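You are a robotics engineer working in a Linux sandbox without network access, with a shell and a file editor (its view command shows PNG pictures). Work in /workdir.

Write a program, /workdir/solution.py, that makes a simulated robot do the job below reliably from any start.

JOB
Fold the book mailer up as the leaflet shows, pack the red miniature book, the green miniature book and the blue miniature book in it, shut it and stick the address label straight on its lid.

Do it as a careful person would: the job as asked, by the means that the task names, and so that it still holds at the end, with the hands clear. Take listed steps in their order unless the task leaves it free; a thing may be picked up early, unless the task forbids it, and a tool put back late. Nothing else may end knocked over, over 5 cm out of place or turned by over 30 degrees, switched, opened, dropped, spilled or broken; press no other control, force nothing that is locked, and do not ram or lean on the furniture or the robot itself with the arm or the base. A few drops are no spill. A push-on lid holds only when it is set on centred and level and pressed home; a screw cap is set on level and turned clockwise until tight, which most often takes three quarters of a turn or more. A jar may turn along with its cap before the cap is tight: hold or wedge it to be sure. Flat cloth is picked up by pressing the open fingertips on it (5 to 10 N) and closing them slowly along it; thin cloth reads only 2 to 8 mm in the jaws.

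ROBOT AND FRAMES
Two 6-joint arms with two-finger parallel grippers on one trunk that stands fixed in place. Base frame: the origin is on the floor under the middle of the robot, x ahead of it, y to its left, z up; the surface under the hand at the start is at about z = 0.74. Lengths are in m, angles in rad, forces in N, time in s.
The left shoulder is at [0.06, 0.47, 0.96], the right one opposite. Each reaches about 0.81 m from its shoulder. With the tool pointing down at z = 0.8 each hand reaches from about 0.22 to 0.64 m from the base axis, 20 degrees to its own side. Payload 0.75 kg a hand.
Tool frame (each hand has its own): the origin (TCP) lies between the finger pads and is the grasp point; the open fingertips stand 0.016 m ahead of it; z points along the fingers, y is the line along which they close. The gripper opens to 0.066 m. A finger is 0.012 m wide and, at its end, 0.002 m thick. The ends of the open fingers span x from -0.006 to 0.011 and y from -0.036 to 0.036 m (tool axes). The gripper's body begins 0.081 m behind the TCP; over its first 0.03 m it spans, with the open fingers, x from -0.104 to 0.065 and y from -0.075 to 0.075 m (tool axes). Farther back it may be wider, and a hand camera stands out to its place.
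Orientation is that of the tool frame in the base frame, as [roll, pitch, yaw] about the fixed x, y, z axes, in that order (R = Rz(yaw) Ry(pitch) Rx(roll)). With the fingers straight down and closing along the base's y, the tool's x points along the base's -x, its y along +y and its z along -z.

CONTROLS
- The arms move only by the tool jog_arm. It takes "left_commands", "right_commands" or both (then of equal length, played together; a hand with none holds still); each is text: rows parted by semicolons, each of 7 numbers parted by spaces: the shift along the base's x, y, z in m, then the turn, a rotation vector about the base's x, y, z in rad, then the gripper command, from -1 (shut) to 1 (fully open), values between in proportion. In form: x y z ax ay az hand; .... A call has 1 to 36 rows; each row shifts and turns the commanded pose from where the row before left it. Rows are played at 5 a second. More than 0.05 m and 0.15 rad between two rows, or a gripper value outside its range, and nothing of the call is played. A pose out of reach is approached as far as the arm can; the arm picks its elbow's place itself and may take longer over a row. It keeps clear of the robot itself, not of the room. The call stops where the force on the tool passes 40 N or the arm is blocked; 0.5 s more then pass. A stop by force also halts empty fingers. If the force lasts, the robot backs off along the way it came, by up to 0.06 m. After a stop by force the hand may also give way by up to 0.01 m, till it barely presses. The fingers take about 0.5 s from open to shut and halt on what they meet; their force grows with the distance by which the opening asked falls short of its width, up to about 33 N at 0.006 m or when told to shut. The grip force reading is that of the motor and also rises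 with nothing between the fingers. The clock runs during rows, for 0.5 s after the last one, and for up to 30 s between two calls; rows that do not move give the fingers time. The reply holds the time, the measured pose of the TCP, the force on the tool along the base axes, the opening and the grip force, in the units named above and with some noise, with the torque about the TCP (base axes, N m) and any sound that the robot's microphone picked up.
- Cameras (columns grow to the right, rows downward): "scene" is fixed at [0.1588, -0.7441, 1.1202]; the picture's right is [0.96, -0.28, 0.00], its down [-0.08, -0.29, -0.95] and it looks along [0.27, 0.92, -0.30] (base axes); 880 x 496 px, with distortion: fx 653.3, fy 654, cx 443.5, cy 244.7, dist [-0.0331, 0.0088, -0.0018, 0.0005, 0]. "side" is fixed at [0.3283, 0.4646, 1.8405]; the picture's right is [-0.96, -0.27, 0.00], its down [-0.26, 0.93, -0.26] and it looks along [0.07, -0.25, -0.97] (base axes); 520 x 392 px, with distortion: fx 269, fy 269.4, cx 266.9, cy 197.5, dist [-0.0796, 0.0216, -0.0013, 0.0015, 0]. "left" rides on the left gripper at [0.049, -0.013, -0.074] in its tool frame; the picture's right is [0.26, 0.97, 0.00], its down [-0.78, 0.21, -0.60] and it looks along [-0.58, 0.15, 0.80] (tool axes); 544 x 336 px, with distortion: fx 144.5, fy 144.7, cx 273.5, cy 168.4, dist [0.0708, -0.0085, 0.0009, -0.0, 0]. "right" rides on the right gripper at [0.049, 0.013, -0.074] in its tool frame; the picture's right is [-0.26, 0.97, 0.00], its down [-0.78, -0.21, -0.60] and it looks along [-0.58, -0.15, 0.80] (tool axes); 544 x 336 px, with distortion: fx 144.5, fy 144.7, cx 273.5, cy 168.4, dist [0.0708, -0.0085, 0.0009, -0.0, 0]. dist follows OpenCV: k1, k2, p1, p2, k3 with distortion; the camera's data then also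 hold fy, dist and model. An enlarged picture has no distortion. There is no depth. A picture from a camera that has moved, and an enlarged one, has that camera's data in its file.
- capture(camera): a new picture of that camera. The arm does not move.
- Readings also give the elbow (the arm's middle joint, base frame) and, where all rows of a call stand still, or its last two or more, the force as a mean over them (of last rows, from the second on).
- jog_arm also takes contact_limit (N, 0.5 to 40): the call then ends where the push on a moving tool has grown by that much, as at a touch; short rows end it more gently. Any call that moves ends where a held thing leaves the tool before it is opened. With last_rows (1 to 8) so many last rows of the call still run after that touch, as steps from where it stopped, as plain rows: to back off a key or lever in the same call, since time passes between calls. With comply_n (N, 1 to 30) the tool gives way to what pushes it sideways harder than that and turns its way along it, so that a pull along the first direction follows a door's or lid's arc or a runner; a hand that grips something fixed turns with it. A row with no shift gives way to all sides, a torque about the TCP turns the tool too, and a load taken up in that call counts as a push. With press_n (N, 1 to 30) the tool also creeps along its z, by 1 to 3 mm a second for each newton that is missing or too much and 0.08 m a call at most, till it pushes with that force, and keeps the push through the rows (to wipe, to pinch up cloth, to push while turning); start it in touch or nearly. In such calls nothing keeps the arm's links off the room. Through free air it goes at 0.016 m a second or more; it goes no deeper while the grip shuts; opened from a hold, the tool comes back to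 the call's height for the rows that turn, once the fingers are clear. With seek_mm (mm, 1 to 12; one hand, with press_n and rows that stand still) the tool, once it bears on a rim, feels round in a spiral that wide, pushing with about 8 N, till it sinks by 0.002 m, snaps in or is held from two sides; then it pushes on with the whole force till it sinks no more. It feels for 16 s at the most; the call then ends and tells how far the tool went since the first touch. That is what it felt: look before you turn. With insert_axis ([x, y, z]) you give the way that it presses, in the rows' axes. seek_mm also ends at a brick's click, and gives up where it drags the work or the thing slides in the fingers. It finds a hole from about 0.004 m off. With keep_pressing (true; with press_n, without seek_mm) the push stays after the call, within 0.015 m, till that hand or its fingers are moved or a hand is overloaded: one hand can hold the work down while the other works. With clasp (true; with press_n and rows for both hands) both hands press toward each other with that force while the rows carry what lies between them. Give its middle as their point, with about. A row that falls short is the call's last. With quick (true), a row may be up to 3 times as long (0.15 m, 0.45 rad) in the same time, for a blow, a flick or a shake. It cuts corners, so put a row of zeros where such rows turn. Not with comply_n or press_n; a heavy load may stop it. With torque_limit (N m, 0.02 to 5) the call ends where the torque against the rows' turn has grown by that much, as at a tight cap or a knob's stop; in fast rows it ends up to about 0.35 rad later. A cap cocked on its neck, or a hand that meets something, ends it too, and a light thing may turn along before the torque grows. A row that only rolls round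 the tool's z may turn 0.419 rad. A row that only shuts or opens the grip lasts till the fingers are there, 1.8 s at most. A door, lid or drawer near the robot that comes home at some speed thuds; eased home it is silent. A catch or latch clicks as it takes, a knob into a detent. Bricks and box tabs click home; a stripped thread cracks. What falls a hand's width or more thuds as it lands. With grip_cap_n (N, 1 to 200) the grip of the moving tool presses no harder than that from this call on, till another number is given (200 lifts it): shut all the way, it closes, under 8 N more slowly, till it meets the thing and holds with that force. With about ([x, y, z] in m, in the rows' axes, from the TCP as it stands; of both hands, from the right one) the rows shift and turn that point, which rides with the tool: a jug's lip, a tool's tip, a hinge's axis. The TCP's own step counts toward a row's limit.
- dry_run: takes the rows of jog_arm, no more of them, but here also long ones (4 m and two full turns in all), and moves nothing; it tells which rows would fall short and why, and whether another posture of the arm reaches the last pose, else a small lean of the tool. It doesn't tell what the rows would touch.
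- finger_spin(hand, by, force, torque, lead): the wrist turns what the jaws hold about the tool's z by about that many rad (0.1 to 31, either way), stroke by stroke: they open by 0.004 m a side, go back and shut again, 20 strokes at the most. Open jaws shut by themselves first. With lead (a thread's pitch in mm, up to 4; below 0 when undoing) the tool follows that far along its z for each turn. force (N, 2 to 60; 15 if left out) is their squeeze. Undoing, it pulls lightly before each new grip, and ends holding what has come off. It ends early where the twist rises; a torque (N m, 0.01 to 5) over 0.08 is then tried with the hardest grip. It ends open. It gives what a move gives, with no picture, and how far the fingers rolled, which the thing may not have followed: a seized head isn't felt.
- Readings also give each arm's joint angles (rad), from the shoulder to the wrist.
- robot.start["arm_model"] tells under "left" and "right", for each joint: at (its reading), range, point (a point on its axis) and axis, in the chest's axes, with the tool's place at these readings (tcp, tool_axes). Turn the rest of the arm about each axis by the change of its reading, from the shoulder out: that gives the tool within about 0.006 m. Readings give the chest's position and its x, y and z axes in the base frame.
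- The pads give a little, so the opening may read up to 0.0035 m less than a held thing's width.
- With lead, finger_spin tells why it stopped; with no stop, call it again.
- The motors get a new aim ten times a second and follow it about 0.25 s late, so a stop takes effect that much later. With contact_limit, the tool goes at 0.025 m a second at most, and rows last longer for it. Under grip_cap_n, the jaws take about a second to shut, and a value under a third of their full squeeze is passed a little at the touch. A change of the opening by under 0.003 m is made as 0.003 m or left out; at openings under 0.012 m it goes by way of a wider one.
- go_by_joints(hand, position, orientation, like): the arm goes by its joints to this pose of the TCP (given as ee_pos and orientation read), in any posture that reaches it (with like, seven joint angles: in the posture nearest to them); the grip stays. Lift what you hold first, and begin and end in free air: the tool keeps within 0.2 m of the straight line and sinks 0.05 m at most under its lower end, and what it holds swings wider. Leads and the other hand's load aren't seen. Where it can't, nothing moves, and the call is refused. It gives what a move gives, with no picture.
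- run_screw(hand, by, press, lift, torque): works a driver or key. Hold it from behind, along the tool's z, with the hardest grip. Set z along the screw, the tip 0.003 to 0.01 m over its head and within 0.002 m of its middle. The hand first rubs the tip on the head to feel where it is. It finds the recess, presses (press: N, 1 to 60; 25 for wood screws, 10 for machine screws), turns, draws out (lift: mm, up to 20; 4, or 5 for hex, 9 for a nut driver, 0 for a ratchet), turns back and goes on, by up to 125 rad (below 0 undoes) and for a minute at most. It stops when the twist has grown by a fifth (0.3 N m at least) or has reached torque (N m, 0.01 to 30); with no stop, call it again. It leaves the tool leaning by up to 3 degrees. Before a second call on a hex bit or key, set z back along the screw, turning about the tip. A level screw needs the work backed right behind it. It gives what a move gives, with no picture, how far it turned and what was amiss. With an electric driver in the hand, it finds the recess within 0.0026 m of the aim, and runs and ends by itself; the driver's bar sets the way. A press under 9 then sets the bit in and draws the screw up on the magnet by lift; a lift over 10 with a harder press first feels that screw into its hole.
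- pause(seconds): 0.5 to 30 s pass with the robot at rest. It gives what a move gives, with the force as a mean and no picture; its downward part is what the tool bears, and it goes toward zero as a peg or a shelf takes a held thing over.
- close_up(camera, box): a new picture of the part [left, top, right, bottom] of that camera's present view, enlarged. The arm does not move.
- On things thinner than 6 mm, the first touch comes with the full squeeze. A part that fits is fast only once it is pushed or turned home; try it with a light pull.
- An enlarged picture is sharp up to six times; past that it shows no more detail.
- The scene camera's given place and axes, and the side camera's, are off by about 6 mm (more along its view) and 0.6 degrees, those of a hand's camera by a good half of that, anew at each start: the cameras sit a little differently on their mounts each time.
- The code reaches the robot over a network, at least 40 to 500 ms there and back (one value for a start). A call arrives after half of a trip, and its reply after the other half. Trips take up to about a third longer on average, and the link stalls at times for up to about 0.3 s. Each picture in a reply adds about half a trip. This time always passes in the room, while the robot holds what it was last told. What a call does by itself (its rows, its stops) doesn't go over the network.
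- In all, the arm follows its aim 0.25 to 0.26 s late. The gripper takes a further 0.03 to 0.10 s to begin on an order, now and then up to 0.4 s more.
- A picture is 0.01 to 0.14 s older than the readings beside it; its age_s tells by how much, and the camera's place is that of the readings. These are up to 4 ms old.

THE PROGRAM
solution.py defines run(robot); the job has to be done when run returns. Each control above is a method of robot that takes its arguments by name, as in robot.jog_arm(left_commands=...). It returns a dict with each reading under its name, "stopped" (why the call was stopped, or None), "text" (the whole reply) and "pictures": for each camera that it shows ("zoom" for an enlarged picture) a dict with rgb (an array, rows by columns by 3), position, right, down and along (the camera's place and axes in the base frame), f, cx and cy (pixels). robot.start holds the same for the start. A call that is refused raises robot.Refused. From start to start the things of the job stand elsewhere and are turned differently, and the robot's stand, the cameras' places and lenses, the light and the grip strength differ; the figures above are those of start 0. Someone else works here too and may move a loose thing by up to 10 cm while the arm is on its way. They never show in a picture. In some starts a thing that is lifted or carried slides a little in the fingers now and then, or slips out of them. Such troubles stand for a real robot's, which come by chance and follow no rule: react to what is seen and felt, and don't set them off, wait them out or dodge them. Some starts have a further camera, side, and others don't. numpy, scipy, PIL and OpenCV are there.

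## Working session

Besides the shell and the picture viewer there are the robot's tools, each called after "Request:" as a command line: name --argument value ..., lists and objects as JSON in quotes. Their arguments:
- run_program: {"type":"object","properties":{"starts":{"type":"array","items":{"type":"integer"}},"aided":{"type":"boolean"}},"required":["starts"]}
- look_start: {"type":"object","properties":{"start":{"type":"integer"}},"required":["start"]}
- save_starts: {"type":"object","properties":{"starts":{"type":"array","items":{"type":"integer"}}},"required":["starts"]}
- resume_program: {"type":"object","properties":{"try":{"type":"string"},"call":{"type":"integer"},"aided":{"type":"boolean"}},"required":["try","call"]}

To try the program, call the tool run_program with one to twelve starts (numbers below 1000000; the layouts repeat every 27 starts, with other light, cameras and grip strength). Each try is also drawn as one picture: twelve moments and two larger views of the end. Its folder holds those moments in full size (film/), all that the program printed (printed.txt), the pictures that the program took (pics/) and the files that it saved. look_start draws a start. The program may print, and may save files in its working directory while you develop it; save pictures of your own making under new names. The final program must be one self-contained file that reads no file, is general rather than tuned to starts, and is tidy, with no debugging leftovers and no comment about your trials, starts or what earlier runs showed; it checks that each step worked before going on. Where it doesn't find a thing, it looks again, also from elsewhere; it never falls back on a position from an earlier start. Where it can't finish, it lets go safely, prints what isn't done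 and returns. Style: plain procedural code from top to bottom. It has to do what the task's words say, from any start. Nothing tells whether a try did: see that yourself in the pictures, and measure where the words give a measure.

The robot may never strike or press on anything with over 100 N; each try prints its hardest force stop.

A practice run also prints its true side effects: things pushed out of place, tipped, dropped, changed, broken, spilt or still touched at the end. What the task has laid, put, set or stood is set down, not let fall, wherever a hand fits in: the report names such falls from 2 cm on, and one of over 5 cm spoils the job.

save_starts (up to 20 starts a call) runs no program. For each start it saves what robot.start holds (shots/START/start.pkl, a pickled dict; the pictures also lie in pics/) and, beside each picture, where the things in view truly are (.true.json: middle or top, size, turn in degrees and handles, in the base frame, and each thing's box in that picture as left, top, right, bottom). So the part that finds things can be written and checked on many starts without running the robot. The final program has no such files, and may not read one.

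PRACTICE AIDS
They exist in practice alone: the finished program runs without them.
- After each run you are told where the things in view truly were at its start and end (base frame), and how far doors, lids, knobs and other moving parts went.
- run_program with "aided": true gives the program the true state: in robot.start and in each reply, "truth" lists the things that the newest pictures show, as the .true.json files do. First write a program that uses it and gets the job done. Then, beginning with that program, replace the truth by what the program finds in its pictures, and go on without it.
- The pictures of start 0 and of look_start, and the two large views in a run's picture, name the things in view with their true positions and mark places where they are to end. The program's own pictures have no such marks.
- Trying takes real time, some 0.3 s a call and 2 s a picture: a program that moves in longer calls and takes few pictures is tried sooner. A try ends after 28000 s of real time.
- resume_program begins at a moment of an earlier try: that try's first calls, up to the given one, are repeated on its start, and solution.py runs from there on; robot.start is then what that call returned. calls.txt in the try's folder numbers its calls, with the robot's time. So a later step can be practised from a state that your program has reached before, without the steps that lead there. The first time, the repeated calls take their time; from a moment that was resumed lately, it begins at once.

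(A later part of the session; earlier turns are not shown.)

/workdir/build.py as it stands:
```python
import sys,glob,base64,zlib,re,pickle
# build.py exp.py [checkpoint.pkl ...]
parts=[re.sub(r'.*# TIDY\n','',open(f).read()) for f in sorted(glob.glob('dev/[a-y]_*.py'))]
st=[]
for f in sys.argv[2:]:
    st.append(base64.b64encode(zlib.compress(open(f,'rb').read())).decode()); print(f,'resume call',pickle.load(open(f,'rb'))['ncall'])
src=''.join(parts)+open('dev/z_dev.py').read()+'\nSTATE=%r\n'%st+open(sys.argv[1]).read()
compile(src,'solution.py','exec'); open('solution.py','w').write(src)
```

```bash
cd /workdir && cat dev/a_head.py dev/b_arm.py dev/y_run.py dev/z_dev.py exp/full.py tidy.py dev/doc.txt
```

```text
import re

import numpy as np
import cv2
from scipy.ndimage import map_coordinates
from scipy.optimize import least_squares, minimize
from scipy.spatial import cKDTree
from scipy.spatial.transform import Rotation

MM = 0.001
TABLE = 0.74
HANDS = ('left', 'right')
SIDE = {'left': -1, 'right': 1}
OTHER = {'left': 'right', 'right': 'left'}
UP = np.array([0.0, 0.0, 1.0])


class Trouble(Exception):
    """A step that could not be completed."""


def turn(vector):
    """Rotation matrix of a rotation vector."""
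    return cv2.Rodrigues(np.array(vector, float))[0]


def turn_of(matrix):
    return Rotation.from_matrix(matrix).as_rotvec()


def about_z(angle):
    return turn([0, 0, angle])


def unit(v):
    v = np.asarray(v, float)
    return v / np.linalg.norm(v, axis=-1, keepdims=True)


def cross(a, b):
    return a[..., [1, 2, 0]] * b[..., [2, 0, 1]] - a[..., [2, 0, 1]] * b[..., [1, 2, 0]]


# ---------------------------------------------------------------- arms

JOINTS = [0, 1, 3, 4, 5, 6]
TIP = np.array([0.0035, 0.0, 0.017])
OPEN = 0.066
FRICTION = np.radians([0.22, 0.75, 0.5, 0.2, 0.25, 0.2])
SAG = np.radians([0.0, 0.125, 0.06, 0.2, 0.2, 0.0])
STIFFNESS = np.array([72.0, 235.0, 275.0, 45.0, 108.0, 10.0])
PIVOT = np.array([0.35, 0.0, TABLE])
FREE = np.zeros(3)
FULL_GRIP = 200
NO_LOAD = np.zeros((0, 4))
S = {}


def chain(hand, q):
    """Tool pose, joint points and joint axes that the motors' angles q stand for."""
    m = S['model'][hand]
    R, t, points, axes = np.eye(3), np.zeros(3), [], []
    for a, p, dq in zip(m['axis'], m['point'], q - m['at']):
        axes.append(R @ a)
        points.append(R @ p + t)
        r = turn(a * dq)
        t, R = t + R @ (p - r @ p), R @ r
    return R @ m['tcp'] + t, R @ m['tool'], np.array(points), np.array(axes)


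def solve(hand, p, R, q):
    """Motor angles near q for a read pose; None where it is out of reach."""
    q = q.copy()
    for _ in range(60):
        P, Q, points, axes = chain(hand, q)
        e = np.r_[p - P, 0.2 * turn_of(R @ Q.T)]
        if np.abs(e).max() < 2e-6:
            return q
        J = np.c_[cross(axes, P - points), 0.2 * axes].T
        dq = np.linalg.solve(J.T @ J + 1e-7 * np.eye(6), J.T @ e)
        q += dq * min(1.0, 0.3 / np.abs(dq).max())
    return None


def true_pose(hand, q, cal=None):
    """Tool pose at the motor angles q, corrected by the calibration."""
    cal = S['cal'][hand] if cal is None else cal
    p, R = chain(hand, q + cal[:6])[:2]
    B = turn(cal[9:12])
    return B @ (p - PIVOT) + PIVOT + cal[6:9], B @ R


def true_solve(hand, p, R, q):
    cal = S['cal'][hand]
    B = turn(cal[9:12])
    q = solve(hand, B.T @ (p - PIVOT - cal[6:9]) + PIVOT, B.T @ R, q + cal[:6])
    if q is None:
        return None
    q -= cal[:6]
    low, high = S['model'][hand]['range'].T
    return q if np.all((q > low + 0.03) & (q < high - 0.03)) else None


def weight_torque(hand, q):
    p, R, points, axes = chain(hand, q)
    masses = [(0.8, (points[1] + points[2]) / 2, 1), (0.85, points[3], 2), (0.25, points[4], 3),
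              (0.7, p - 0.11 * R[:, 2] - 0.015 * R[:, 0], 5)]
    torque = np.zeros(6)
    for mass, centre, last in masses:
        torque[:last + 1] += (cross(centre - points, -9.8 * mass * UP) * axes).sum(1)[:last + 1]
    return torque


def take_readings(reply):
    S['reply'] = reply
    for hand in HANDS:
        p = np.array(reply[hand + '_ee_pos'])
        R = Rotation.from_euler('xyz', reply[hand + '_orientation']).as_matrix()
        q = np.array(reply[hand + '_joint angles'])[JOINTS]
        fine = solve(hand, p, R, q)
        S['q'][hand] = fine if fine is not None and np.abs(fine - q).max() < 0.01 else q
        S['read'][hand] = (p, R)


def start_arms(robot):
    start = robot.start
    S.update(robot=robot, model={}, q={}, read={}, aim={}, command={}, way={}, trim={}, cal={}, grip={}, cap={}, push={},
             load={}, pinch={}, held={}, reset=set(), unsure=set(), clicks=0)
    for hand in HANDS:
        m = start['arm_model'][hand]
        U, _, V = np.linalg.svd(np.array(m['tool_axes']).T)
        chest = np.array(start['chest position']).round(3)
        S['model'][hand] = dict(axis=unit(np.array(m['axis'])[JOINTS]), point=np.array(m['point'])[JOINTS] + chest,
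                                at=np.array(m['at'])[JOINTS], range=np.array(m['range'])[JOINTS],
                                tcp=np.array(m['tcp']) + chest, tool=U @ V)
        S['cal'][hand] = np.zeros(18)
        S['way'][hand] = np.zeros(6)
        S['trim'][hand] = np.zeros((2, 6))
        S['grip'][hand], S['cap'][hand], S['push'][hand], S['load'][hand] = OPEN, FULL_GRIP, FREE, NO_LOAD
    take_readings(start)


def jump(hand, q):
    """Go to the motor angles q by the joints, through free air."""
    p, R = chain(hand, q)[:2]
    like = np.zeros(7)
    like[JOINTS] = q
    take_readings(S['robot'].go_by_joints(hand=hand, position=p.tolist(), like=like.tolist(),
                                          orientation=Rotation.from_matrix(R).as_euler('xyz').tolist()))
    S['command'][hand], S['aim'][hand] = (p, R), q.copy()
    S['way'][hand] = np.zeros(6)


def levers(hand, q):
    """Joint torques for each newton that the fingertips push with, along the base's axes."""
    p, R, points, axes = chain(hand, q)
    return cross(axes, p + R @ TIP - points)


def lead(hand, q, way, push):
    """How far the command has to lead the angles q against weight and friction, and to push."""
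    trim = S['trim'][hand]
    return (-SAG * weight_torque(hand, q) + way * FRICTION + (trim[1] * (1 + way) + trim[0] * (1 - way)) / 2
            + levers(hand, q) @ push / STIFFNESS)


def row_text(hand, q, gap, push):
    """One row of a jog, from where the command stands to the motor angles q."""
    S['way'][hand] = np.clip(S['way'][hand] + (q - S['aim'][hand]) / np.radians(0.08), -1, 1)
    p, R = chain(hand, q + lead(hand, q, S['way'][hand], push))[:2]
    p0, R0 = S['command'][hand]
    shift, spin = p - p0, turn_of(R @ R0.T)
    part = 1 / max(1.0, np.linalg.norm(shift) / 0.049, np.linalg.norm(spin) / 0.149)
    shift, spin = (shift * part).round(6), (spin * part).round(6)
    S['command'][hand], S['aim'][hand] = (p0 + shift, turn(spin) @ R0), q
    S['grip'][hand], S['push'][hand] = gap, push
    return ' '.join('%.6f' % x for x in [*shift, *spin, 2 * gap / OPEN - 1])


def play(tracks, **options):
    """Play rows of (motor angles, opening, push) for one hand or both; returns why it stopped, or None."""
    count, first = max(len(rows) for rows in tracks.values()), 0
    while first < count:
        part = range(first, min(count, first + 36))
        playing = dict(tracks)
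        for hand in S['reset'] if not options else ():
            playing.setdefault(hand, [(S['aim'][hand], S['grip'][hand], S['push'][hand])])
        reply = S['robot'].jog_arm(**{hand + '_commands': ';'.join(row_text(hand, *rows[min(k, len(rows) - 1)]) for k in part)
                                      for hand, rows in playing.items()}, **options)
        take_readings(reply)
        S['clicks'] += 'click' in reply['text']
        S['reset'] -= set(playing)
        short = [hand for hand in playing if hand + ' hand out of reach' in reply['text']]
        why = reply['stopped'] or (short and 'the %s hand falls short' % short[0]) or None
        for hand in (HANDS if reply['stopped'] else short):
            S['command'][hand] = S['read'][hand]
            S['unsure'].add(hand)
            if hand in tracks or hand in short:
                S['aim'][hand], S['way'][hand], S['push'][hand] = S['q'][hand].copy(), np.zeros(6), FREE
            else:
                S['reset'].add(hand)
        if why and 'left the tool' in why:
            first += int(re.search(r'row (\d+)', why).group(1))
            first -= first == count and len(part) > 1
        elif why:
            return why
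        else:
            first += 36
    return None


def recover(hand):
    """In free air after a stop: give the arm a command that is known exactly."""
    if hand in S['unsure']:
        q = S['q'][hand].copy()
        try:
            jump(hand, q + lead(hand, q, np.zeros(6), FREE))
        except S['robot'].Refused:
            print('   refused')  # DEV
            return
        S['aim'][hand], S['push'][hand] = q, FREE
        S['unsure'].discard(hand)


def settle(hands, within=0.7 * MM, tries=3):
    """In free air: correct the commands until the hands stand where they were sent."""
    for attempt in range(tries + 1):
        late = {}
        for hand in hands:
            aim, q = S['aim'][hand], S['q'][hand]
            miss = aim - q
            for j in np.flatnonzero(np.abs(S['way'][hand]) > 0.99):
                S['trim'][hand][int(S['way'][hand][j] > 0), j] += np.clip(0.7 * miss[j], -0.006, 0.006)
            if np.linalg.norm(chain(hand, aim)[0] - chain(hand, q)[0]) > within and attempt < tries:
                S['way'][hand] = np.where(np.abs(miss) > np.radians(0.06), np.sign(miss), S['way'][hand])
                late[hand] = [(aim, S['grip'][hand], FREE)] * 2
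        if not late or play(late):
            return


def glide(hand, poses, speed=0.04, spin=0.5):
    """Rows that lead in straight lines through true tool poses (place, axes, opening, push), at speed m/s."""
    q = S['aim'][hand]
    p0, R0 = true_pose(hand, q)
    gap0, push0 = S['grip'][hand], S['push'][hand]
    rows = []
    for p, R, gap, push in poses:
        swing = turn_of(R @ R0.T)
        n = max(1, int(np.ceil(5 * max(np.linalg.norm(p - p0) / speed, np.linalg.norm(swing) / spin,
                                       np.linalg.norm(push - push0) / 30) - 0.01)))
        for f in np.arange(1, n + 1) / n:
            q = true_solve(hand, p0 + f * (p - p0), turn(f * swing) @ R0, q)
            if q is None:
                raise Trouble('the %s hand cannot reach %s' % (hand, np.round(p, 3)))
            rows.append((q, gap0 + f * (gap - gap0), push0 + f * (push - push0)))
        p0, R0, gap0, push0 = p, R, gap, push
    return rows


def posture(hand, p, R):
    """Motor angles for a true tool pose, with the wrist bent downward."""
    shoulder = S['model'][hand]['point'][1]
    wrist = p - 0.2 * R[:, 2] - shoulder
    best = None
    for roll in (0.0, 1.3, -1.3):
        for twist in (0.0, 2.0, -2.0):
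            seed = np.array([np.arctan2(wrist[1], wrist[0]) * SIDE[hand], 0.3, 1.4, roll, 1.0, twist])
            q = true_solve(hand, p, R, seed)
            if q is not None and q[4] > 0 and (best is None or abs(q[3]) < abs(best[3]) - 0.01):
                best = q
        if best is not None:
            return best
    raise Trouble('the %s hand cannot reach %s' % (hand, np.round(p, 3)))


def swing(hand, q0, q1, gap):
    """Rows through free air: the tool goes straight while the wrist's joints turn evenly."""
    p0, p = true_pose(hand, q0)[0], true_pose(hand, q1)[0]
    fine = []
    for f in np.linspace(0, 1, 25):
        q = q0 + f * (q1 - q0)
        for _ in range(3):
            P, _, points, axes = chain(hand, q)
            J = cross(axes, P - points)[:3].T
            e = p0 + f * (p - p0) - true_pose(hand, q)[0]
            q[:3] += np.linalg.solve(J.T @ J + 1e-4 * np.eye(3), J.T @ e)
        fine.append(q)
    fine = np.array(fine)
    poses = [chain(hand, q)[:2] for q in fine]
    cost = [max(np.linalg.norm(b[0] - a[0]) / 0.03, np.linalg.norm(turn_of(b[1] @ a[1].T)) / 0.125, np.abs(dq).max() / 0.2)
            for a, b, dq in zip(poses, poses[1:], np.diff(fine, axis=0))]
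    run = np.r_[0, np.cumsum(cost)] + np.arange(25) * 1e-6
    n = int(np.ceil(run[-1]))
    marks = np.r_[np.arange(1, n) / n, 1 - 0.4 / n, 1 - 0.1 / n, 1] * run[-1]
    return [(np.array([np.interp(m, run, fine[:, j]) for j in range(6)]), gap, FREE) for m in marks]


def pointing(azimuth, lean, roll=0.0):
    """Tool axes: fingers down, leaning toward the azimuth, rolled about themselves (degrees)."""
    a, l, r = np.radians([azimuth, lean, roll])
    return about_z(a) @ turn([0, -l, 0]) @ np.diag([-1.0, 1.0, -1.0]) @ about_z(r)



# ---------------------------------------------------------------- the job

TRIES = 4


def next_step():
    """What is to be done next, by how the mailer was last seen: a name, a function and its arguments."""
    if not any(fold(hand + part) > 25 for hand in HANDS for part in (' back ear', ' front ear', ' outer')):
        if fold('back') < 22:
            return 'raise the back wall', raise_back
        if fold('front') < 60:
            return 'raise the front wall', raise_front
        if fold('back') < 58 or S['pressed']['back'] < 3 and not back_creased():
            return 'crease the back wall', crease_back
    for hand in HANDS:
        if wall_closed(hand):
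            continue
        if fold(hand + ' outer') > 40 or fold(hand + ' inner') > 35:
            return 'roll the %s wall in' % hand, roll_flap, hand
        if -6 < fold(hand + ' wing') < 30:
            return 'bend the %s wing back' % hand, bend_wing, hand
        for wall in ('back', 'front'):
            if fold('%s %s ear' % (hand, wall)) < 78:
                return 'fold the %s %s ear in' % (hand, wall), fold_ear, hand, wall
        return 'raise the %s wall' % hand, raise_flap, hand
    for colour in COLOURS:
        if colour not in S['packed']:
            return 'pack the %s book' % colour, pack_book, colour
    if fold('lid') < 18:
        for hand in HANDS:
            if fold(hand + ' wing') < 80:
                return 'fold the %s wing in' % hand, fold_wing, hand
        return 'shut the lid', close_lid
    if fold('lid') < 60:
        return 'open the half-shut lid', open_lid
    if not lid_shut():
        return 'press the lid home', press_home
    if not S['labelled']:
        return 'stick the label on', stick_label
    return None


def put_back(hand):
    """Set what a hand carries down where it was taken from."""
    if hand in S['held']:
        p, R, gap, _ = S['held'].pop(hand)
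        P, Q = aimed(hand)[:2]
        move(hand, (np.r_[P[:2], max(P[2], TABLE + 0.11)], Q, gap, FREE), speed=0.06)
        go({hand: (p + 45 * MM * UP, R)})
        press(hand, (p, R, gap, FREE))


def back_off(hand):
    """From wherever a hand is: set its load down, open it a little if it pinches, draw it back, and wait beside the mailer."""
    pinching = jaws(hand) > 1.2 and S['grip'][hand] < (jaws(hand) + 2) * MM or hand in S['held']
    gap = min(jaws(hand) + 22, OPEN / MM) if pinching else S['grip'][hand] / MM
    for action in (lambda: put_back(hand), lambda: let_go(hand, gap, 0), lambda: limit_grip(hand, FULL_GRIP), lambda: withdraw(hand, 60),
                   lambda: S['load'].update({hand: NO_LOAD}), lambda: S['pinch'].pop(hand, None), lambda: park(hand)):
        try:
            action()
        except (Trouble, S['robot'].Refused) as trouble:
            print('the %s hand, backing off: %s' % (hand, trouble))


def stand_back():
    """Take both hands off the work, the one that holds it down last."""
    for hand in sorted(HANDS, key=lambda hand: (hand in S['pinch'], np.linalg.norm(S['push'][hand]))):
        if np.linalg.norm(parked(hand)[0] - aimed(hand)[0]) > 25 * MM:
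            back_off(hand)


def look_afresh():
    """Find the mailer's place and every crease that may have changed, from higher up and with all cameras if need be."""
    sides = [hand + part for hand in HANDS if not wall_closed(hand) for part in (' outer', ' back ear', ' front ear')]
    loose = ['base'] + ['back', 'front'] * (len(sides) == 6) + (sides or ['lid', 'left wing', 'right wing'])
    for height in (230, 200):
        try:
            return locate(*loose)
        except Trouble:
            go({hand: pose(hand, (230, -20, height), pointing(180, 15), 66) for hand in HANDS})
            S['box'], S['folds'] = search_mailer(views_of(S['lens']), S['box'], S['folds'], loose)[:2]
    return locate(*loose)


def start_job(robot):
    S.clear()
    S.update(things={}, folds={}, swept=set(), packed={}, pressed=dict(left=0, right=0, back=0, lid=0), labelled=False)
    start_arms(robot)
    start_cameras(robot.start)
    survey()
    set_gauge()  # DEV
    S['nearest'] = S['box'][0] - 0.05
    find_label()
    find_books(COLOURS)
    note_board()


def work():
    """Do step after step, each a few times if need be, till the job is done."""
    tries = {}
    while next_step():
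        name, step, *arguments = next_step()
        tries[name] = tries.get(name, 0) + 1
        if tries[name] > TRIES:
            raise Trouble('could not ' + name)
        announce(name, tries[name])  # DEV
        print(name)  # TIDY
        try:
            step(*arguments)
        except (Trouble, S['robot'].Refused) as trouble:
            print('trying to %s: %s' % (name, trouble))
            stand_back()
            look_afresh()


def not_done():
    """What is left of the job, in words."""
    parts = [('fold the mailer up', all(map(wall_closed, HANDS))), *[('pack the %s book' % colour, colour in S['packed']) for colour in COLOURS],
             ('shut the lid', lid_shut()), ('stick the label on', S['labelled'])]
    return ', '.join(part for part, done in parts if not done)


def run(robot):
    try:
        start_job(robot)
        work()
        print('done: the mailer is folded, packed, shut and labelled')
    except Exception as trouble:
        print('giving up:', trouble)
        if 'nearest' in S:
            stand_back()
        print('not done:', not_done())

import pickle, base64, time, zlib
np.set_printoptions(precision=1, suppress=True, linewidth=200)
NCALL = [0]; MOCK = False; CHEAT = True; STOP = None; LOG = []; CLICKS = []
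_print = print
def print(*a, **k):
    if MOCK: return _print(*a, **k)
    with open('out.txt', 'a') as f: _print(*a, file=f, **k)
TRACE = []
_play = play
def play(tracks, **options):
    import traceback
    why = _play(tracks, **options)
    f = [x for x in traceback.extract_stack() if 'solution' in x.filename and x.name not in ('go', 'move', 'press', 'settle', 'follow', 'play', '<lambda>', 'unload', 'let_go', 'withdraw', 'limit_grip')][-1]
    if why: print('   STOP', NCALL[0], '%s:%d' % (f.name, f.lineno), why[:32], {h: len(r) for h, r in tracks.items()}, *[(h[0], tip(h).round().astype(int).tolist(), S['reply'][h + '_wrist_force'], np.degrees(S['q'][h]).round().astype(int).tolist()) for h in HANDS if h + ' hand' in why])
    if TRACE:
        S['truth'] = []; n = NCALL[0]
        for c in TRACE: look(c) if c in S['lens'] else seek(c)
        box, folds = true_state(); o, B = box_frame(); d = B.T @ (box_frame(box)[0] - o) * 1000
        print('  %d %s:%d' % (n, f.name, f.lineno), 'box %.0f,%.0f,%.0f' % (d[0], d[1], np.degrees(box[2] - S['box'][2])), short({k: v for k, v in folds.items() if not ONLY or k in ONLY or k.split()[0] in ONLY and 'wing' not in k}),
              *['| %s %s g%.1f F%s' % (h[0], tip(h).round().astype(int).tolist(), jaws(h), (own_side(h)[1].T @ S['reply'][h + '_wrist_force']).round().astype(int).tolist()) for h in tracks])
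    return why
ONLY = []
class Counted:
    def __init__(self, robot): self.r = robot; self.start = robot.start; self.Refused = robot.Refused
    def __getattr__(self, name):
        f = getattr(self.r, name)
        def call(**kw):
            NCALL[0] += 1
            out = f(**kw)
            if out.get('truth') is not None and name in ('capture', 'close_up'): S['truth'] = S.get('truth', []) + out['truth']
            t = [l[:120] for l in out['text'].split('\n') if l and not re.match(r'(clock|left_|right_|chest|stops so far|stopped|\w+ joints allow)', l)]
            if t and name not in ('capture', 'close_up'): print('   TEXT', NCALL[0], t)
            return out
        return call
def slim(S): return {k: ({n: {a: (b if a != 'rgb' else np.broadcast_to(np.uint8(0), b.shape).shape) for a, b in l.items() if a not in ('card', 'redness', 'light')} for n, l in v.items()} if k == 'lens' else v)
                     for k, v in S.items() if k not in ('robot', 'sights', 'reply', 'truth')}
def unslim():
    for l in S['lens'].values(): l['rgb'] = np.zeros(l['rgb'], 'u1')
def checkpoint(name):
    d = slim(S); d['ncall'] = NCALL[0]
    pickle.dump(d, open('ck_%s.pkl' % name, 'wb'))
def begin(robot):
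    robot = Counted(robot)
    if STATE:
        states = [pickle.loads(zlib.decompress(base64.b64decode(x))) for x in STATE]
        def off(d):
            if robot.start.get('pictures'): return min(abs(p['cx'] - l['cx']) + abs(p['f'] - l['f']) for p in robot.start['pictures'].values() for l in d['lens'].values())
            return np.linalg.norm(d['read']['left'][0] - robot.start['left_ee_pos']) + np.linalg.norm(d['read']['right'][0] - robot.start['right_ee_pos'])
        S.update(min(states, key=off) if len(states) > 1 else states[0]); S['robot'] = robot; NCALL[0] = S['ncall']; unslim(); S.setdefault('swept', set(PANELS)); S['pressed'].setdefault('lid', 0); S['pressed'].setdefault('back', 1)
        S['reply'] = robot.start
        if 'left_finger_gap' not in robot.start: S['reply'] = {h + '_finger_gap': S['grip'][h] for h in HANDS}; S['reply']['clock'] = 0
    return robot
def announce(name, n):
    print('>> %s%s [%d, %ds]' % (name, '' if n == 1 else ' #%d' % n, NCALL[0], S['reply'].get('clock', 0)), where())
    if not MOCK: checkpoint('%03d' % NCALL[0])
    if STOP and STOP(name, n): raise SystemExit
def where(): return '%d,%d,%d %s' % (*(S['box'] * [1000, 1000, 57.296]).round(), short({k: v for k, v in S['folds'].items() if not (k.split()[0] in HANDS and wall_closed(k.split()[0]) and 'wing' not in k)}))
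def short(f): return ' '.join('%s%.0f' % (abbr(k), v) for k, v in sorted(f.items()) if abs(v) > 4)
LOCAL = {'front': (0, -82.9), 'back': (0, 83.1), 'lid': (0, 164.5), 'base': (0, 0), 'tuck': (0, 242)}
for _n, _s in SIDE.items(): LOCAL.update({_n + ' outer': (135 * _s, 0), _n + ' top': (169.8 * _s, 0), _n + ' inner': (203.9 * _s, 0), _n + ' wing': (115.4 * _s, 164.3), _n + ' front ear': (122.5 * _s, -81.6), _n + ' back ear': (122.5 * _s, 81.6)})
def pname(t): return t['name'][12:].replace(' wall top', ' top').replace(' wall', '').replace('lid wing', 'wing').replace(' flap', '') or 'base'
def mapped(c):
    a, b = S['gauge']; return box_frame(a)[0] + about_z(a[2] - b[2]) @ (np.array(c) - box_frame(b)[0])
def true_state():
    T = list({t['name']: t for t in S.get('truth', []) if t['name'].startswith('book mailer') and 'centre' in t and pname(t) in LOCAL}.values())
    f = dict(S['folds']); f.update({pname(t): t['now'] for t in T if 'now' in t})
    if len(T) < 3: print('   (no truth)'); return S['box'], f
    seen = [pname(t) for t in T]
    free = ['base'] + [k for k in PANELS if k != 'base' and (abs(f.get(k, 0) - 93) < 0.05 or k not in seen and any(PANELS[n]['parent'] == k for n in seen))]
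    def res(x):
        F = panel_frames({**f, **dict(zip(free, x[3:]))}); o, B = box_frame(x[:3])
        return np.r_[np.concatenate([o + B @ (F[pname(t)][0] @ np.r_[LOCAL[pname(t)], 0] * MM + F[pname(t)][1]) - mapped(t['centre']) for t in T]), [(a - f.get(k, 0)) * 1e-5 for k, a in zip(free, x[3:])]]
    r = least_squares(res, np.r_[S['box'], [f.get(k, 0) for k in free]]); f.update(zip(free, r.x[3:]))
    if abs(f['base']) < 1: f['base'] = 0
    if np.abs(r.fun).max() > .004: print('   misfit %.0f' % (np.abs(r.fun).max() * 1000))
    return r.x[:3], f
def set_gauge():
    if not aided(): return
    S['gauge'] = (S['box'], S['box']); S['truth'] = []; look('side' if 'side' in S['lens'] else 'scene'); S['gauge'] = (S['box'].copy(), true_state()[0])
def packed_pic(pic): return {k: (cv2.imencode('.png', v)[1] if k == 'rgb' else v) for k, v in pic.items() if k not in ('card', 'redness', 'light')}
def log(kind, pics, **more):
    import traceback
    with open('log.pkl', 'ab') as f:
        pickle.dump(dict(kind=kind, call=NCALL[0], pics=[packed_pic(p) for p in pics], box=S['box'], folds=dict(S['folds']), load=dict(S['load']), things=dict(S['things']),
                         caller='/'.join(x.name for x in traceback.extract_stack() if x.name not in ('log', 'report', 'locate', 'run', 'work', '<module>', 'snap') and 'solution' in x.filename),
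                         others=[t for t in S.get('truth', []) if 'mailer' not in t['name']], **more), f)
def snap(*cams):
    if MOCK: return
    S['truth'] = []; pics = [look(c) for c in cams]; log('snap', pics)
    for t in {t['name']: t for t in S['truth'] if t['name'] == 'address label' and aided()}.values():
        o, B = own_side('right'); print('    label', B.T @ (mapped(t['centre']) - o) * 1000, round(t['yaw'] - np.degrees(S['gauge'][1][2] - S['gauge'][0][2] + S['box'][2]), 1), t['tilt'])
_look = look; _locate = locate; _find_rectangle = find_rectangle
def locate(*loose, **more):
    if MOCK: return 0
    S['truth'] = []
    return _locate(*loose, **more)
def find_rectangle(pics, colour, size, z, middle, reach, *yaws):
    place = _find_rectangle(pics, colour, size, z, middle, reach, *yaws)
    if np.max(reach) > 0.03: log('find', pics, colour=colour, z=z(np.array(middle, float))[2], middle=middle, reach=reach, result=place)
    return place
def seen_names(): return {pname(t) for t in S.get('truth', []) if t['name'].startswith('book mailer') and 'centre' in t}
def seek(name):
    o, B = box_frame(); R, t = panel_frames(S['folds'])[name]; x = o + B @ (R @ np.r_[LOCAL[name], 0] * MM + t)
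    for cam in ['side', name.split()[0] if name.split()[0] in HANDS else 'scene']:
        if name not in seen_names(): look(cam, x + 0.02 * np.r_[np.eye(3), -np.eye(3)])
def aided(): return bool(S['robot'].start.get('truth')) or bool(S.get('truth'))
def report(views, loose, fit):
    import traceback
    caller = '/'.join(x.name for x in traceback.extract_stack() if x.name not in ('report', 'locate', 'run', 'work', '<module>') and 'solution' in x.filename).replace('/confirm', '/c')
    moved = np.r_[about_z(S['box'][2])[:2, :2].T @ (fit[0] - S['box'])[:2] * 1000, np.degrees(fit[0][2] - S['box'][2])]
    text = '    ~ %d %s m%s n%d s%.2f %s' % (NCALL[0], caller[-24:], moved.round().astype(int).tolist(), fit[2], fit[3], ' '.join('%s%.0f' % (abbr(k), fit[1][k]) for l in loose for k in (riders(l) if 'outer' in l else [l])))
    true = None
    if aided():
        if len(seen_names()) < 6: look('side' if 'side' in S['lens'] else 'scene')
        keep = S['folds']; S['folds'] = fit[1]; true = true_state(); S['folds'] = keep
        e = np.r_[about_z(true[0][2])[:2, :2].T @ (fit[0] - true[0])[:2] * 1000, np.degrees(fit[0][2] - true[0][2])]
        text += ' | e%s %s' % (e.round().astype(int).tolist(), ' '.join('%s=%.0f(%+.0f)' % (abbr(k), true[1][k], v - true[1][k]) for k, v in fit[1].items() if (k in seen_names() or k == 'base') and abs(v - true[1][k]) > (14 if k.split()[0] in HANDS and wall_closed(k.split()[0]) and 'wing' not in k else 6)))
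    print(text.replace(', ', ','))
    log('locate', [v['pic'] for v in views], loose=loose, true=true, seen=seen_names(), fit=fit, pinch=dict(S['pinch']))
def abbr(k): return 'tilt' if k == 'base' else ''.join(w[0] for w in k.split()).upper()
def true_books():
    if MOCK or not aided(): return ''
    T = {tuple(np.round(t['centre'], 2)): t for t in S['truth'] if t['name'] == 'miniature book'}.values(); box = true_state()[0]; o, B = box_frame(box)
    return [[*((mapped(t['centre']) - o) @ B * 1000).round().astype(int).tolist(), round((t['yaw'] - np.degrees(S['gauge'][1][2] - S['gauge'][0][2] + box[2]) + 90) % 180 - 90)] for t in T if np.linalg.norm(mapped(t['centre']) - o) < .12]
def run(robot):
    robot = begin(robot)
    try:
        if not STATE:
            start_job(robot)
        work()
        print('DONE', where()); _print('DONE')
    except (Trouble, robot.Refused) as trouble:
        print('not done:', trouble, where()); _print('not done:', trouble)
        stand_back()
    except SystemExit: pass
    print('cpu %.0f' % time.process_time())
import glob,re
src=open('dev/doc.txt').read()+''.join(open(f).read() for f in sorted(glob.glob('dev/[a-y]_*.py')))
src=re.sub(r'.*# DEV\n','',src).replace('  # TIDY','')
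compile(src,'solution.py','exec'); open('solution.py','w').write(src); print(len(src.split('\n')),'lines')
"""Fold the book mailer up, pack three books in it, shut it and stick the address label on its lid.

The arms and their cameras are first calibrated on the flat blank. From then on a hinged model of the mailer is fitted
to the hand cameras' pictures before and after each step, and the next step is chosen by the folds that are seen.
"""
```

```bash
cd /workdir && cat dev/j_fold.py dev/i_place.py
```

```text
# ---------------------------------------------------------------- the front and back walls

ON_LID, ON_BASE = pointing(140, 20, 20), pointing(130, 22, -40)
AT_EDGE, UNDER = pointing(172, 14, 90), pointing(180, 55, 90)
LOWER = lower_finger(UNDER)
TIPPING, BEHIND_FRONT, ON_FLAP = pointing(188, 28, 85), pointing(94, 39, -90), pointing(180, 8, 170)


def hold(hand, u, v, axes, brace=(0, 0), gap=0):
    """Press the mailer onto the table with the fingertips."""
    move(hand, pose(hand, (u, v, 6), axes, gap), pose(hand, (u, v, 3.5), axes, gap, push=(0, 0, -3)), speed=0.06)
    for force in (18, 13, 8):
        if not play({hand: glide(hand, [pose(hand, (u, v, 3.5), axes, gap, push=(*brace, -force))])}):
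            break
    expect({'base': 0})


def at_wing(hand, angle, push=0.0, out=0.0, down=0.0, above=0.0):
    """The pose with a fingertip against the edge of the wing, as that rises."""
    x, r = swung('right wing', angle, (146 + out, 174, above))
    return pose(hand, x, AT_EDGE, 36, LOWER, -push * r[:, 0] - down * UP)


def under_wing(hand, u, height):
    return pose(hand, (u, 180, height), UNDER, 66, LOWER)


def under_lid(hand, angle):
    x, r = swung('back', angle, (86, 180, 0))
    return pose(hand, x, facing(pointing(180, 55 + 15 * min(1, angle / 45))[:, 2], -LOWER * r[:, 2]), 66, LOWER)


def back_stances(hand):
    holder = OTHER[hand]
    return [(holder, pose(holder, (75, 170, 3), ON_LID)), (holder, pose(holder, (20, -10, 3), ON_BASE))] + [
        (hand, target) for target in (at_wing(hand, 0, out=7), under_wing(hand, 154, 2), under_lid(hand, 5), under_lid(hand, 45),
                                      under_lid(hand, 92), drawn_back(under_lid(hand, 45), 75))]


def lift_wing(hand):
    """Bend the flat wing up a little by friction: a fingertip on the table presses on its edge, then rises with it."""
    holder, wing = OTHER[hand], hand + ' wing'
    go({holder: pose(holder, (75, 170, 20), ON_LID), hand: at_wing(hand, 0, out=9, above=12)}, True)
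    confirm()
    move(holder, pose(holder, (75, 170, 15), ON_LID))
    hold(holder, 75, 170, ON_LID, brace=(-3, 0))
    for force in (9, 11, 13):
        locate()
        move(hand, at_wing(hand, 0, out=4, above=3), at_wing(hand, 0, 0, 3, 2), at_wing(hand, 0, 3, 0, 3), at_wing(hand, 0, force, 0, 2), speed=0.02)
        follow(hand, lambda angle: at_wing(hand, angle, force), 0, 23, LOWER, speed=0.02, stray=np.array([-1 / 7, 0, 0]))
        move(hand, at_wing(hand, 12, 4), at_wing(hand, 8, out=8), at_wing(hand, 0, out=12, above=12), speed=0.03)
        expect({wing: 9})
        locate(wing)
        if fold(wing) > 6.5:
            return unload(holder)
    raise Trouble('the wing does not lift')


def raise_back():
    """Get a finger under the lid by its wing and swing lid and back wall up."""
    hand = bring(back_stances, [hand for hand in HANDS if fold(hand + ' wing') > 6.5] or HANDS)
    holder = OTHER[hand]
    if fold(hand + ' wing') < 6.5:
        lift_wing(hand)
    go({hand: under_wing(hand, 158, 12), holder: pose(holder, (20, -10, 20), ON_BASE)}, True)
    hold(holder, 20, -10, ON_BASE)
    confirm()
    move(hand, under_wing(hand, 151, 4), under_wing(hand, 148, 2), under_wing(hand, 136, 2), speed=0.02)
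    move(hand, under_wing(hand, 86, 3))
    move(hand, *[under_lid(hand, angle) for angle in (*np.linspace(5, 92, 12), 75, 60, 45)], speed=0.08)
    expect({'back': 35})
    withdraw(hand, 75)
    unload(holder, rise=40)
    park(*HANDS)
    locate('back', 'base')


def on_back(hand, angle):
    return pose(hand, swung('back', angle, (65, 92, 4))[0], TIPPING)


def behind_front(hand, v, height, force=0):
    return pose(hand, (30, v, height), BEHIND_FRONT, 66, 1, (0, 0, -force))


def under_front(hand, angle, force=0):
    return behind_front(hand, *swung('front', angle, (0, -102, 0))[0][1:], force)


def round_lid(hand, angle, u=78, wider=0, force=0):
    """The pose that has the lid between the fingers, from the side."""
    x = swung('back', angle, (u, np.interp(angle, [120, 150], [145, 135]), max(0, u - 92) * 0.12 - wider / 2))[0]
    r = swung('back', min(angle, 142), x)[1]
    return pose(hand, x, facing(pointing(180, np.interp(angle, [90, 140], [54, 38]))[:, 2], r[:, 2]),
                np.interp(angle, [110, 140], [14, 22]) + wider, -1, (0, 0, -force))


def crease_stances(hand):
    holder = OTHER[hand]
    return [(holder, pose(holder, (195, 0, height), ON_FLAP, 60)) for height in (3, 90)] + [
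        (hand, round_lid(hand, *x)) for x in [(42, 165, 36), (34,), (90,), (125,), (160,), (76, 165, 26)]]


def front_stances(hand):
    holder = OTHER[hand]
    return crease_stances(holder) + [
        (holder, target) for target in (on_back(holder, 69), on_back(holder, 15), pose(holder, (55, 0, 3), TIPPING))] + [
        (hand, target) for target in (behind_front(hand, -116, 80), behind_front(hand, -92, 4), under_front(hand, 100), under_front(hand, 155))]


def bear_down(hand, on_wall):
    """Press an overfolded wall down by and by, so that its ears give way and it comes to its stop."""
    stops = 0
    for angle, force in [(140, 4), (146, 8), (152, 10), (158, 11), (162, 12), (164, 14), (164, 14), (164, 14)]:
        stops += bool(press(hand, *[on_wall(hand, angle, force=force)] * 3))
        if stops > 1:
            break


def raise_front():
    """Tip the base up by pressing the back wall down, set it down with a finger under the front wall, and crease that."""
    hand = bring(front_stances, HANDS)
    holder, back = OTHER[hand], fold('back')
    go({holder: on_back(holder, back + 35 - fold('base')), hand: behind_front(hand, -116, 80 + fold('base'))}, True)
    confirm('base')
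    if fold('front') < 30:
        if fold('base') < 10:
            move(holder, *[on_back(holder, angle) for angle in np.linspace(back + 5, back - 19, 4)], speed=0.06)
        move(hand, behind_front(hand, -112, 35), behind_front(hand, -100, 10), behind_front(hand, -92, 4), speed=0.08)
        move(holder, on_back(holder, back + 5), speed=0.08)
    else:
        move(hand, behind_front(hand, -122, 30), under_front(hand, 20), speed=0.08)
    move(holder, pose(holder, (55, 12, 50), TIPPING), pose(holder, (55, 0, 30), TIPPING), speed=0.08)
    hold(holder, 55, 0, TIPPING)
    expect({'front': max(15, fold('front'))})
    locate()
    follow(hand, lambda angle: under_front(hand, angle), 30, 100, 1, speed=0.06, within=5)
    move(hand, *[under_front(hand, angle) for angle in (80, 60, 48)], speed=0.08)
    unload(holder, rise=10)
    hold(holder, 55, 33, TIPPING)
    follow(hand, lambda angle: under_front(hand, angle), 50, 128, 1, speed=0.06, within=3)
    move(holder, pose(holder, (55, 33, 3.5), TIPPING, push=(0, 0, -8)))
    bear_down(hand, under_front)
    move(hand, *[under_front(hand, angle) for angle in (145, 120, 100, 80, 60)], behind_front(hand, -115, 80), speed=0.1)
    expect({'front': 92, 'left front ear': -40, 'right front ear': -40})
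    go({hand: pose(hand, (150, -70, 110), pointing(140, 20, 0), 60)})
    locate('front', 'left front ear', 'right front ear')
    if fold('front') > 60:
        crease_back(holder)
    else:
        unload(holder, rise=90)
        park(*HANDS)


def back_creased():
    """Whether the back wall has been folded so far that it stays nearly upright; that also bends its ears back."""
    return fold('back') > 76 and fold('left back ear') + fold('right back ear') < -32


def crease_back(hand=None):
    """Take the lid between the fingers and fold the back wall well past upright; the hand, if named, now holds the base down."""
    holding = hand is not None
    if not holding:
        hand = bring(crease_stances, HANDS)
        park(*HANDS)
    holder = OTHER[hand]
    go({holder: pose(holder, (195, 0, 90), ON_FLAP, 60)})
    hold(holder, 195, 0, ON_FLAP, gap=60)
    if holding:
        unload(hand, rise=90)
    go({hand: pose(hand, (170, 40, 110), pointing(180, 40, 90), 50)})
    go({hand: round_lid(hand, fold('back') + 8, 165, 36)}, True)
    confirm('back')
    back = fold('back')
    move(hand, round_lid(hand, back, 155, 36), round_lid(hand, back, 78, 36), round_lid(hand, back), speed=0.08)
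    follow(hand, lambda angle: round_lid(hand, angle), back, 130, -1, speed=0.08, within=4)
    bear_down(hand, round_lid)
    move(hand, *[round_lid(hand, angle) for angle in np.linspace(145, 78, 8)], round_lid(hand, 76, 78, 26), round_lid(hand, 76, 165, 26), speed=0.1)
    S['pressed']['back'] += 1
    expect({'back': 80, 'lid': -5, hand + ' wing': -20, 'left back ear': -40, 'right back ear': -40})
    unload(holder, rise=60)
    park(*HANDS)
    locate('back', 'front', hand + ' wing', 'left back ear', 'right back ear')


# ---------------------------------------------------------------- keeping track of the mailer and making room for a step

PLACES = np.stack(np.meshgrid(np.arange(0.29, 0.445, 0.01), np.arange(-0.12, 0.245, 0.01),
                              np.radians(np.arange(-125, -54, 5))), -1).reshape(-1, 3)
AMPLE = 18 * MM
PINCHED_AT = 87.5


def fold(name):
    return S['folds'].get(name, 0.0)


def expect(folds):
    S['folds'] = {**S['folds'], **folds}


def views_of(cameras):
    o, B = box_frame()
    around = (np.r_[card_points(S['folds']), card_points({}) * 0.6] * 1.15) @ B.T + o
    return [make_view(look(name, around if name in HANDS else None), 3 if name in S['pinch'] else 1) for name in cameras]


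def locate(*loose, untouched=False):
    """Look at the mailer with the hands' cameras; the named creases may stand anywhere. Returns how far it has moved."""
    for hand in filter(wall_closed, HANDS):
        expect({hand + ' outer': 89, hand + ' top': 90, hand + ' inner': 90, 'back': 90, 'front': 90})
    views, before = views_of(HANDS), S['box']
    held = bool(S['pinch']) or any(S['push'][hand].any() for hand in HANDS)
    fit = best_fit(views, before, S['folds'], loose, untouched, held)
    report(views, loose, fit)  # DEV
    if not (agrees(fit, 0.28) or held and untouched):
        raise Trouble('the mailer does not look as expected')
    S['box'], S['folds'] = fit[:2]
    return distance(before, S['box'])


def confirm(*loose):
    """Look again just before touching the mailer."""
    if locate(*loose, untouched=True) > 20 * MM:
        raise Trouble('the mailer has been moved')


def parked(hand, place=None):
    for u, v in [(205, -20), (205, -60), (235, -80), (260, -120), (300, -150)]:
        target = pose(hand, (u, v, 185), pointing(180, 23, 0), 66, place=place)
        if ease(hand, *target[:2]) > 0:
            break
    return target


def park(*hands):
    """Wait beside the mailer, looking at it, out of the other hand's way."""
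    for hand in hands:
        if hand in S['pinch']:
            let_go(hand)
        if np.linalg.norm(parked(hand)[0] - aimed(hand)[0]) > 25 * MM or S['grip'][hand] < OPEN / 2:
            go({hand: parked(hand)})


def ease(hand, p, R):
    """How far tool poses lie within the arm's reach and the wrist's range, as a length."""
    wrist = p - 0.2 * R[..., 2] - S['model'][hand]['point'][1]
    span = np.linalg.norm(wrist, axis=-1)
    rise = np.arcsin(wrist[..., 2] / span) + np.arccos(np.clip((0.306 ** 2 + span ** 2 - 0.3 ** 2) / (0.612 * span), -1, 1))
    forearm = unit(wrist - 0.306 * (np.cos(rise)[..., None] * unit(wrist * [1, 1, 0]) + np.sin(rise)[..., None] * UP))
    bend = np.degrees(np.arccos((forearm * R[..., 2]).sum(-1)))
    twist = np.degrees(np.arccos(np.clip((unit(cross(forearm, R[..., 2])) * R[..., 1]).sum(-1), -1, 1)))
    return np.min([0.59 - span, (np.degrees(rise) - 10.7) * 4 * MM, (bend - 12) * 2 * MM, (172 - twist) * 2 * MM], 0)


def at_places(points, places):
    """Points given in the mailer's axes, for each place of the mailer."""
    B = Rotation.from_euler('z', places[:, 2:]).as_matrix()
    return points @ B.transpose(0, 2, 1) + np.c_[places[:, :2], np.full(len(places), TABLE + HALF)][:, None]


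def thinned(points, cell):
    return points[np.unique((points / cell).round(), axis=0, return_index=True)[1]]


def hands_room(stances, places):
    """For each place of the mailer, the least room that the hands have in the stances (hand, pose) on it."""
    o, B = box_frame()
    room, low = np.full(len(places), np.inf), []
    for hand, (p, R, gap, _) in stances:
        frame = at_places(np.r_[[p - o], p - o + R.T] @ B, places)
        room = np.minimum(room, ease(hand, frame[:, 0], (frame[:, 1:] - frame[:, :1]).transpose(0, 2, 1)))
        low += [[*(p - o + R @ ball[:3]) @ B, ball[3]] for ball in tool_balls(gap)]
    low = thinned(np.array([ball for ball in low if ball[2] - ball[3] < 0.11]), 12 * MM)
    within = room > -AMPLE
    middles = at_places(low[:, :3], places[within])
    gaps = [to_thing(middles, ROBOT_STAND) - 12 * MM] + [to_thing(middles, thing) for thing in S['things'].values()]
    room[within] = np.minimum(room[within], (np.min(gaps, 0) - low[:, 3]).min(1))
    return room


def card_room(places):
    """For each place of the mailer, its distance from the other things."""
    frames = panel_frames(S['folds']).values()
    edges = np.concatenate([EDGE[EDGE_PANEL == k] @ R.T + t for k, (R, t) in enumerate(frames)])
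    points = at_places(thinned(edges[edges[:, 2] < 0.1], 20 * MM), places)
    return np.min([to_thing(points, thing).min(1) for thing in [ROBOT_STAND, *S['things'].values()]], 0)


def pinch_place(hand):
    """Where along the front wall a hand takes it: near its own corner, unless a wing stands there or soon will."""
    return -20 if len(S['packed']) == len(COLOURS) or fold(hand + ' wing') > 45 else 52


def on_front(hand, height=34, force=0, gap=0, v=-51.5, place=None):
    """The pose that pinches the front wall, a little short of upright so that the inner walls get past its rim."""
    out = turn([np.radians(90 - PINCHED_AT), 0, 0])
    point = (S['pinch'].get(hand, pinch_place(hand)), v + 32 * out[1, 2], height)
    return pose(hand, point, out @ facing(pointing(180, 25)[:, 2], (0, 1, 0)), gap, push=(0, 0, -force), place=place)


def pinch_stances(hand):
    return [(hand, on_front(hand, 85, 0, 44)), (hand, on_front(hand, gap=44))]


def steady_front(hand):
    """Pinch the front wall upright and press the mailer onto the table with it."""
    if S['pinch'].get(hand) == pinch_place(hand):
        return
    park(OTHER[hand])
    if hand in S['pinch']:
        let_go(hand)

    def over(height):
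        return on_front(hand, height, 0, 44, swung('front', fold('front'), (0, -114, 0))[0][1])

    go({hand: over(90)}, True)
    confirm()
    move(hand, over(85), over(55), on_front(hand, gap=44), speed=0.08)
    move(hand, *[on_front(hand, gap=gap) for gap in (25, 8, 0, 0, 0)], on_front(hand, force=10))
    if jaws(hand) < 1.2:
        raise Trouble('the front wall is not between the fingers')
    S['pinch'][hand] = pinch_place(hand)
    expect({'front': PINCHED_AT})


def carry(hand, target):
    """Draw the mailer to another place by its pinched front wall."""
    start, idle = S['box'], OTHER[hand]
    steady_front(hand)
    go({idle: parked(idle, max(start, target, key=lambda place: -SIDE[idle] * place[1]))})
    move(hand, *[on_front(hand, 37, place=start + part * (target - start)) for part in np.linspace(0, 1, 6)],
         on_front(hand, place=target), on_front(hand, force=10, place=target), speed=0.08)
    S['box'] = target
    park(idle)


def on_flap(hand, height, force=0, place=None):
    if fold('lid') >= 20:
        return pose(hand, (80 if fold('lid') > 68 else 98.5, -20, height + 62.5), pointing(180, 30, 90), push=(0, 0, -force), place=place)
    for v, lean in [(83, 15), (20, 15), (20, 28), (-30, 28)][int(fold('back') >= 8):]:
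        if ease(hand, *pose(hand, (135, v, 20), pointing(160, lean))[:2]) > 5 * MM:
            break
    return pose(hand, (135, v, height), pointing(160, lean), push=(0, 0, -force), place=place)


def slide(target):
    """Slide the mailer over the table with a fingertip at either side, on a flat flap, on the top of a side wall or on the lid."""
    def together(*stages):
        if play({hand: glide(hand, [on_flap(hand, *stage) for stage in stages]) for hand in HANDS}):
            raise Trouble('the mailer does not slide')

    go({hand: on_flap(hand, 20 + fold('base')) for hand in HANDS}, True)
    confirm()
    start = S['box']
    together((20, 0), (5, 0), (3.5, 6))
    together(*[(3.5, 6, start + part * (target - start)) for part in np.linspace(0, 1, 2 + int(distance(start, target) / 0.007))[1:]])
    ends = {hand: on_flap(hand, 3.5, 6, target) for hand in HANDS}
    play({hand: glide(hand, [(end[0] + np.clip(1.2 * lag(hand, end), -0.02, 0.02) * [1, 1, 0], *end[1:])]) for hand, end in ends.items()})
    S['box'] = target
    expect({'base': 0})
    unload(*HANDS, rise=30)


def best_place(stances, moving):
    """The place with most room for the stances that is near, square and free to go to: its merit, room and the place."""
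    places = np.r_[[S['box']], PLACES[PLACES[:, 0] > S['nearest']]]
    room = hands_room(stances, places)
    room[1:] = np.minimum(room[1:], hands_room(moving, places[1:]) + AMPLE / 2)
    chosen = np.r_[0, 1 + np.argsort(-room[1:])[:2500]]
    places, clear = places[chosen], card_room(places[chosen])
    room = np.minimum(room[chosen], clear)
    merit = np.minimum(room, AMPLE) - 0.025 * distance(places, S['box']) - 0.015 * np.abs(places[:, 2] + np.pi / 2)
    merit[0] += 7 * MM
    for k in np.argsort(-merit):
        if card_room(places[0] + np.linspace(0, 1, 8)[:, None] * (places[k] - places[0])).min() >= min(clear[0], 8 * MM) - MM:
            return merit[k], room[k], places[k] if k else None


def bring(stances, hands):
    """Move the mailer to where one of the hands has room for a step with stances(hand); returns that hand."""
    for _ in range(4):
        plans = []
        for hand in hands:
            movers = [OTHER[hand], hand] if fold('front') > 60 and fold('lid') < 20 else [None]
            movers.sort(key=lambda mover: mover and hands_room(pinch_stances(mover), S['box'][None])[0] < 0)
            moving = pinch_stances(movers[0]) if movers[0] else [(each, on_flap(each, 4)) for each in HANDS]
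            plans.append((*best_place(stances(hand), moving), hand, movers[0]))
        _, room, target, hand, mover = max(plans, key=lambda plan: plan[0])
        print('   plan', stances.__name__, hand, '%.0f' % (room / MM), None if target is None else (target * [1000, 1000, 57.3]).round())  # DEV
        if target is None:
            break
        carry(mover, target) if mover else slide(target)
        locate('base')
    return hand
```

```bash
cd /workdir && python3 build.py exp/full.py && timeout 300 python3 mock.py 3 2>&1 | tail -5
```

```text
   label seen [ 8. -0.  0.]
DONE 420,70,-90 B90 F88 LW90 L90 RW90 T90
DONE
cpu 38
time 819.3999999999993
```

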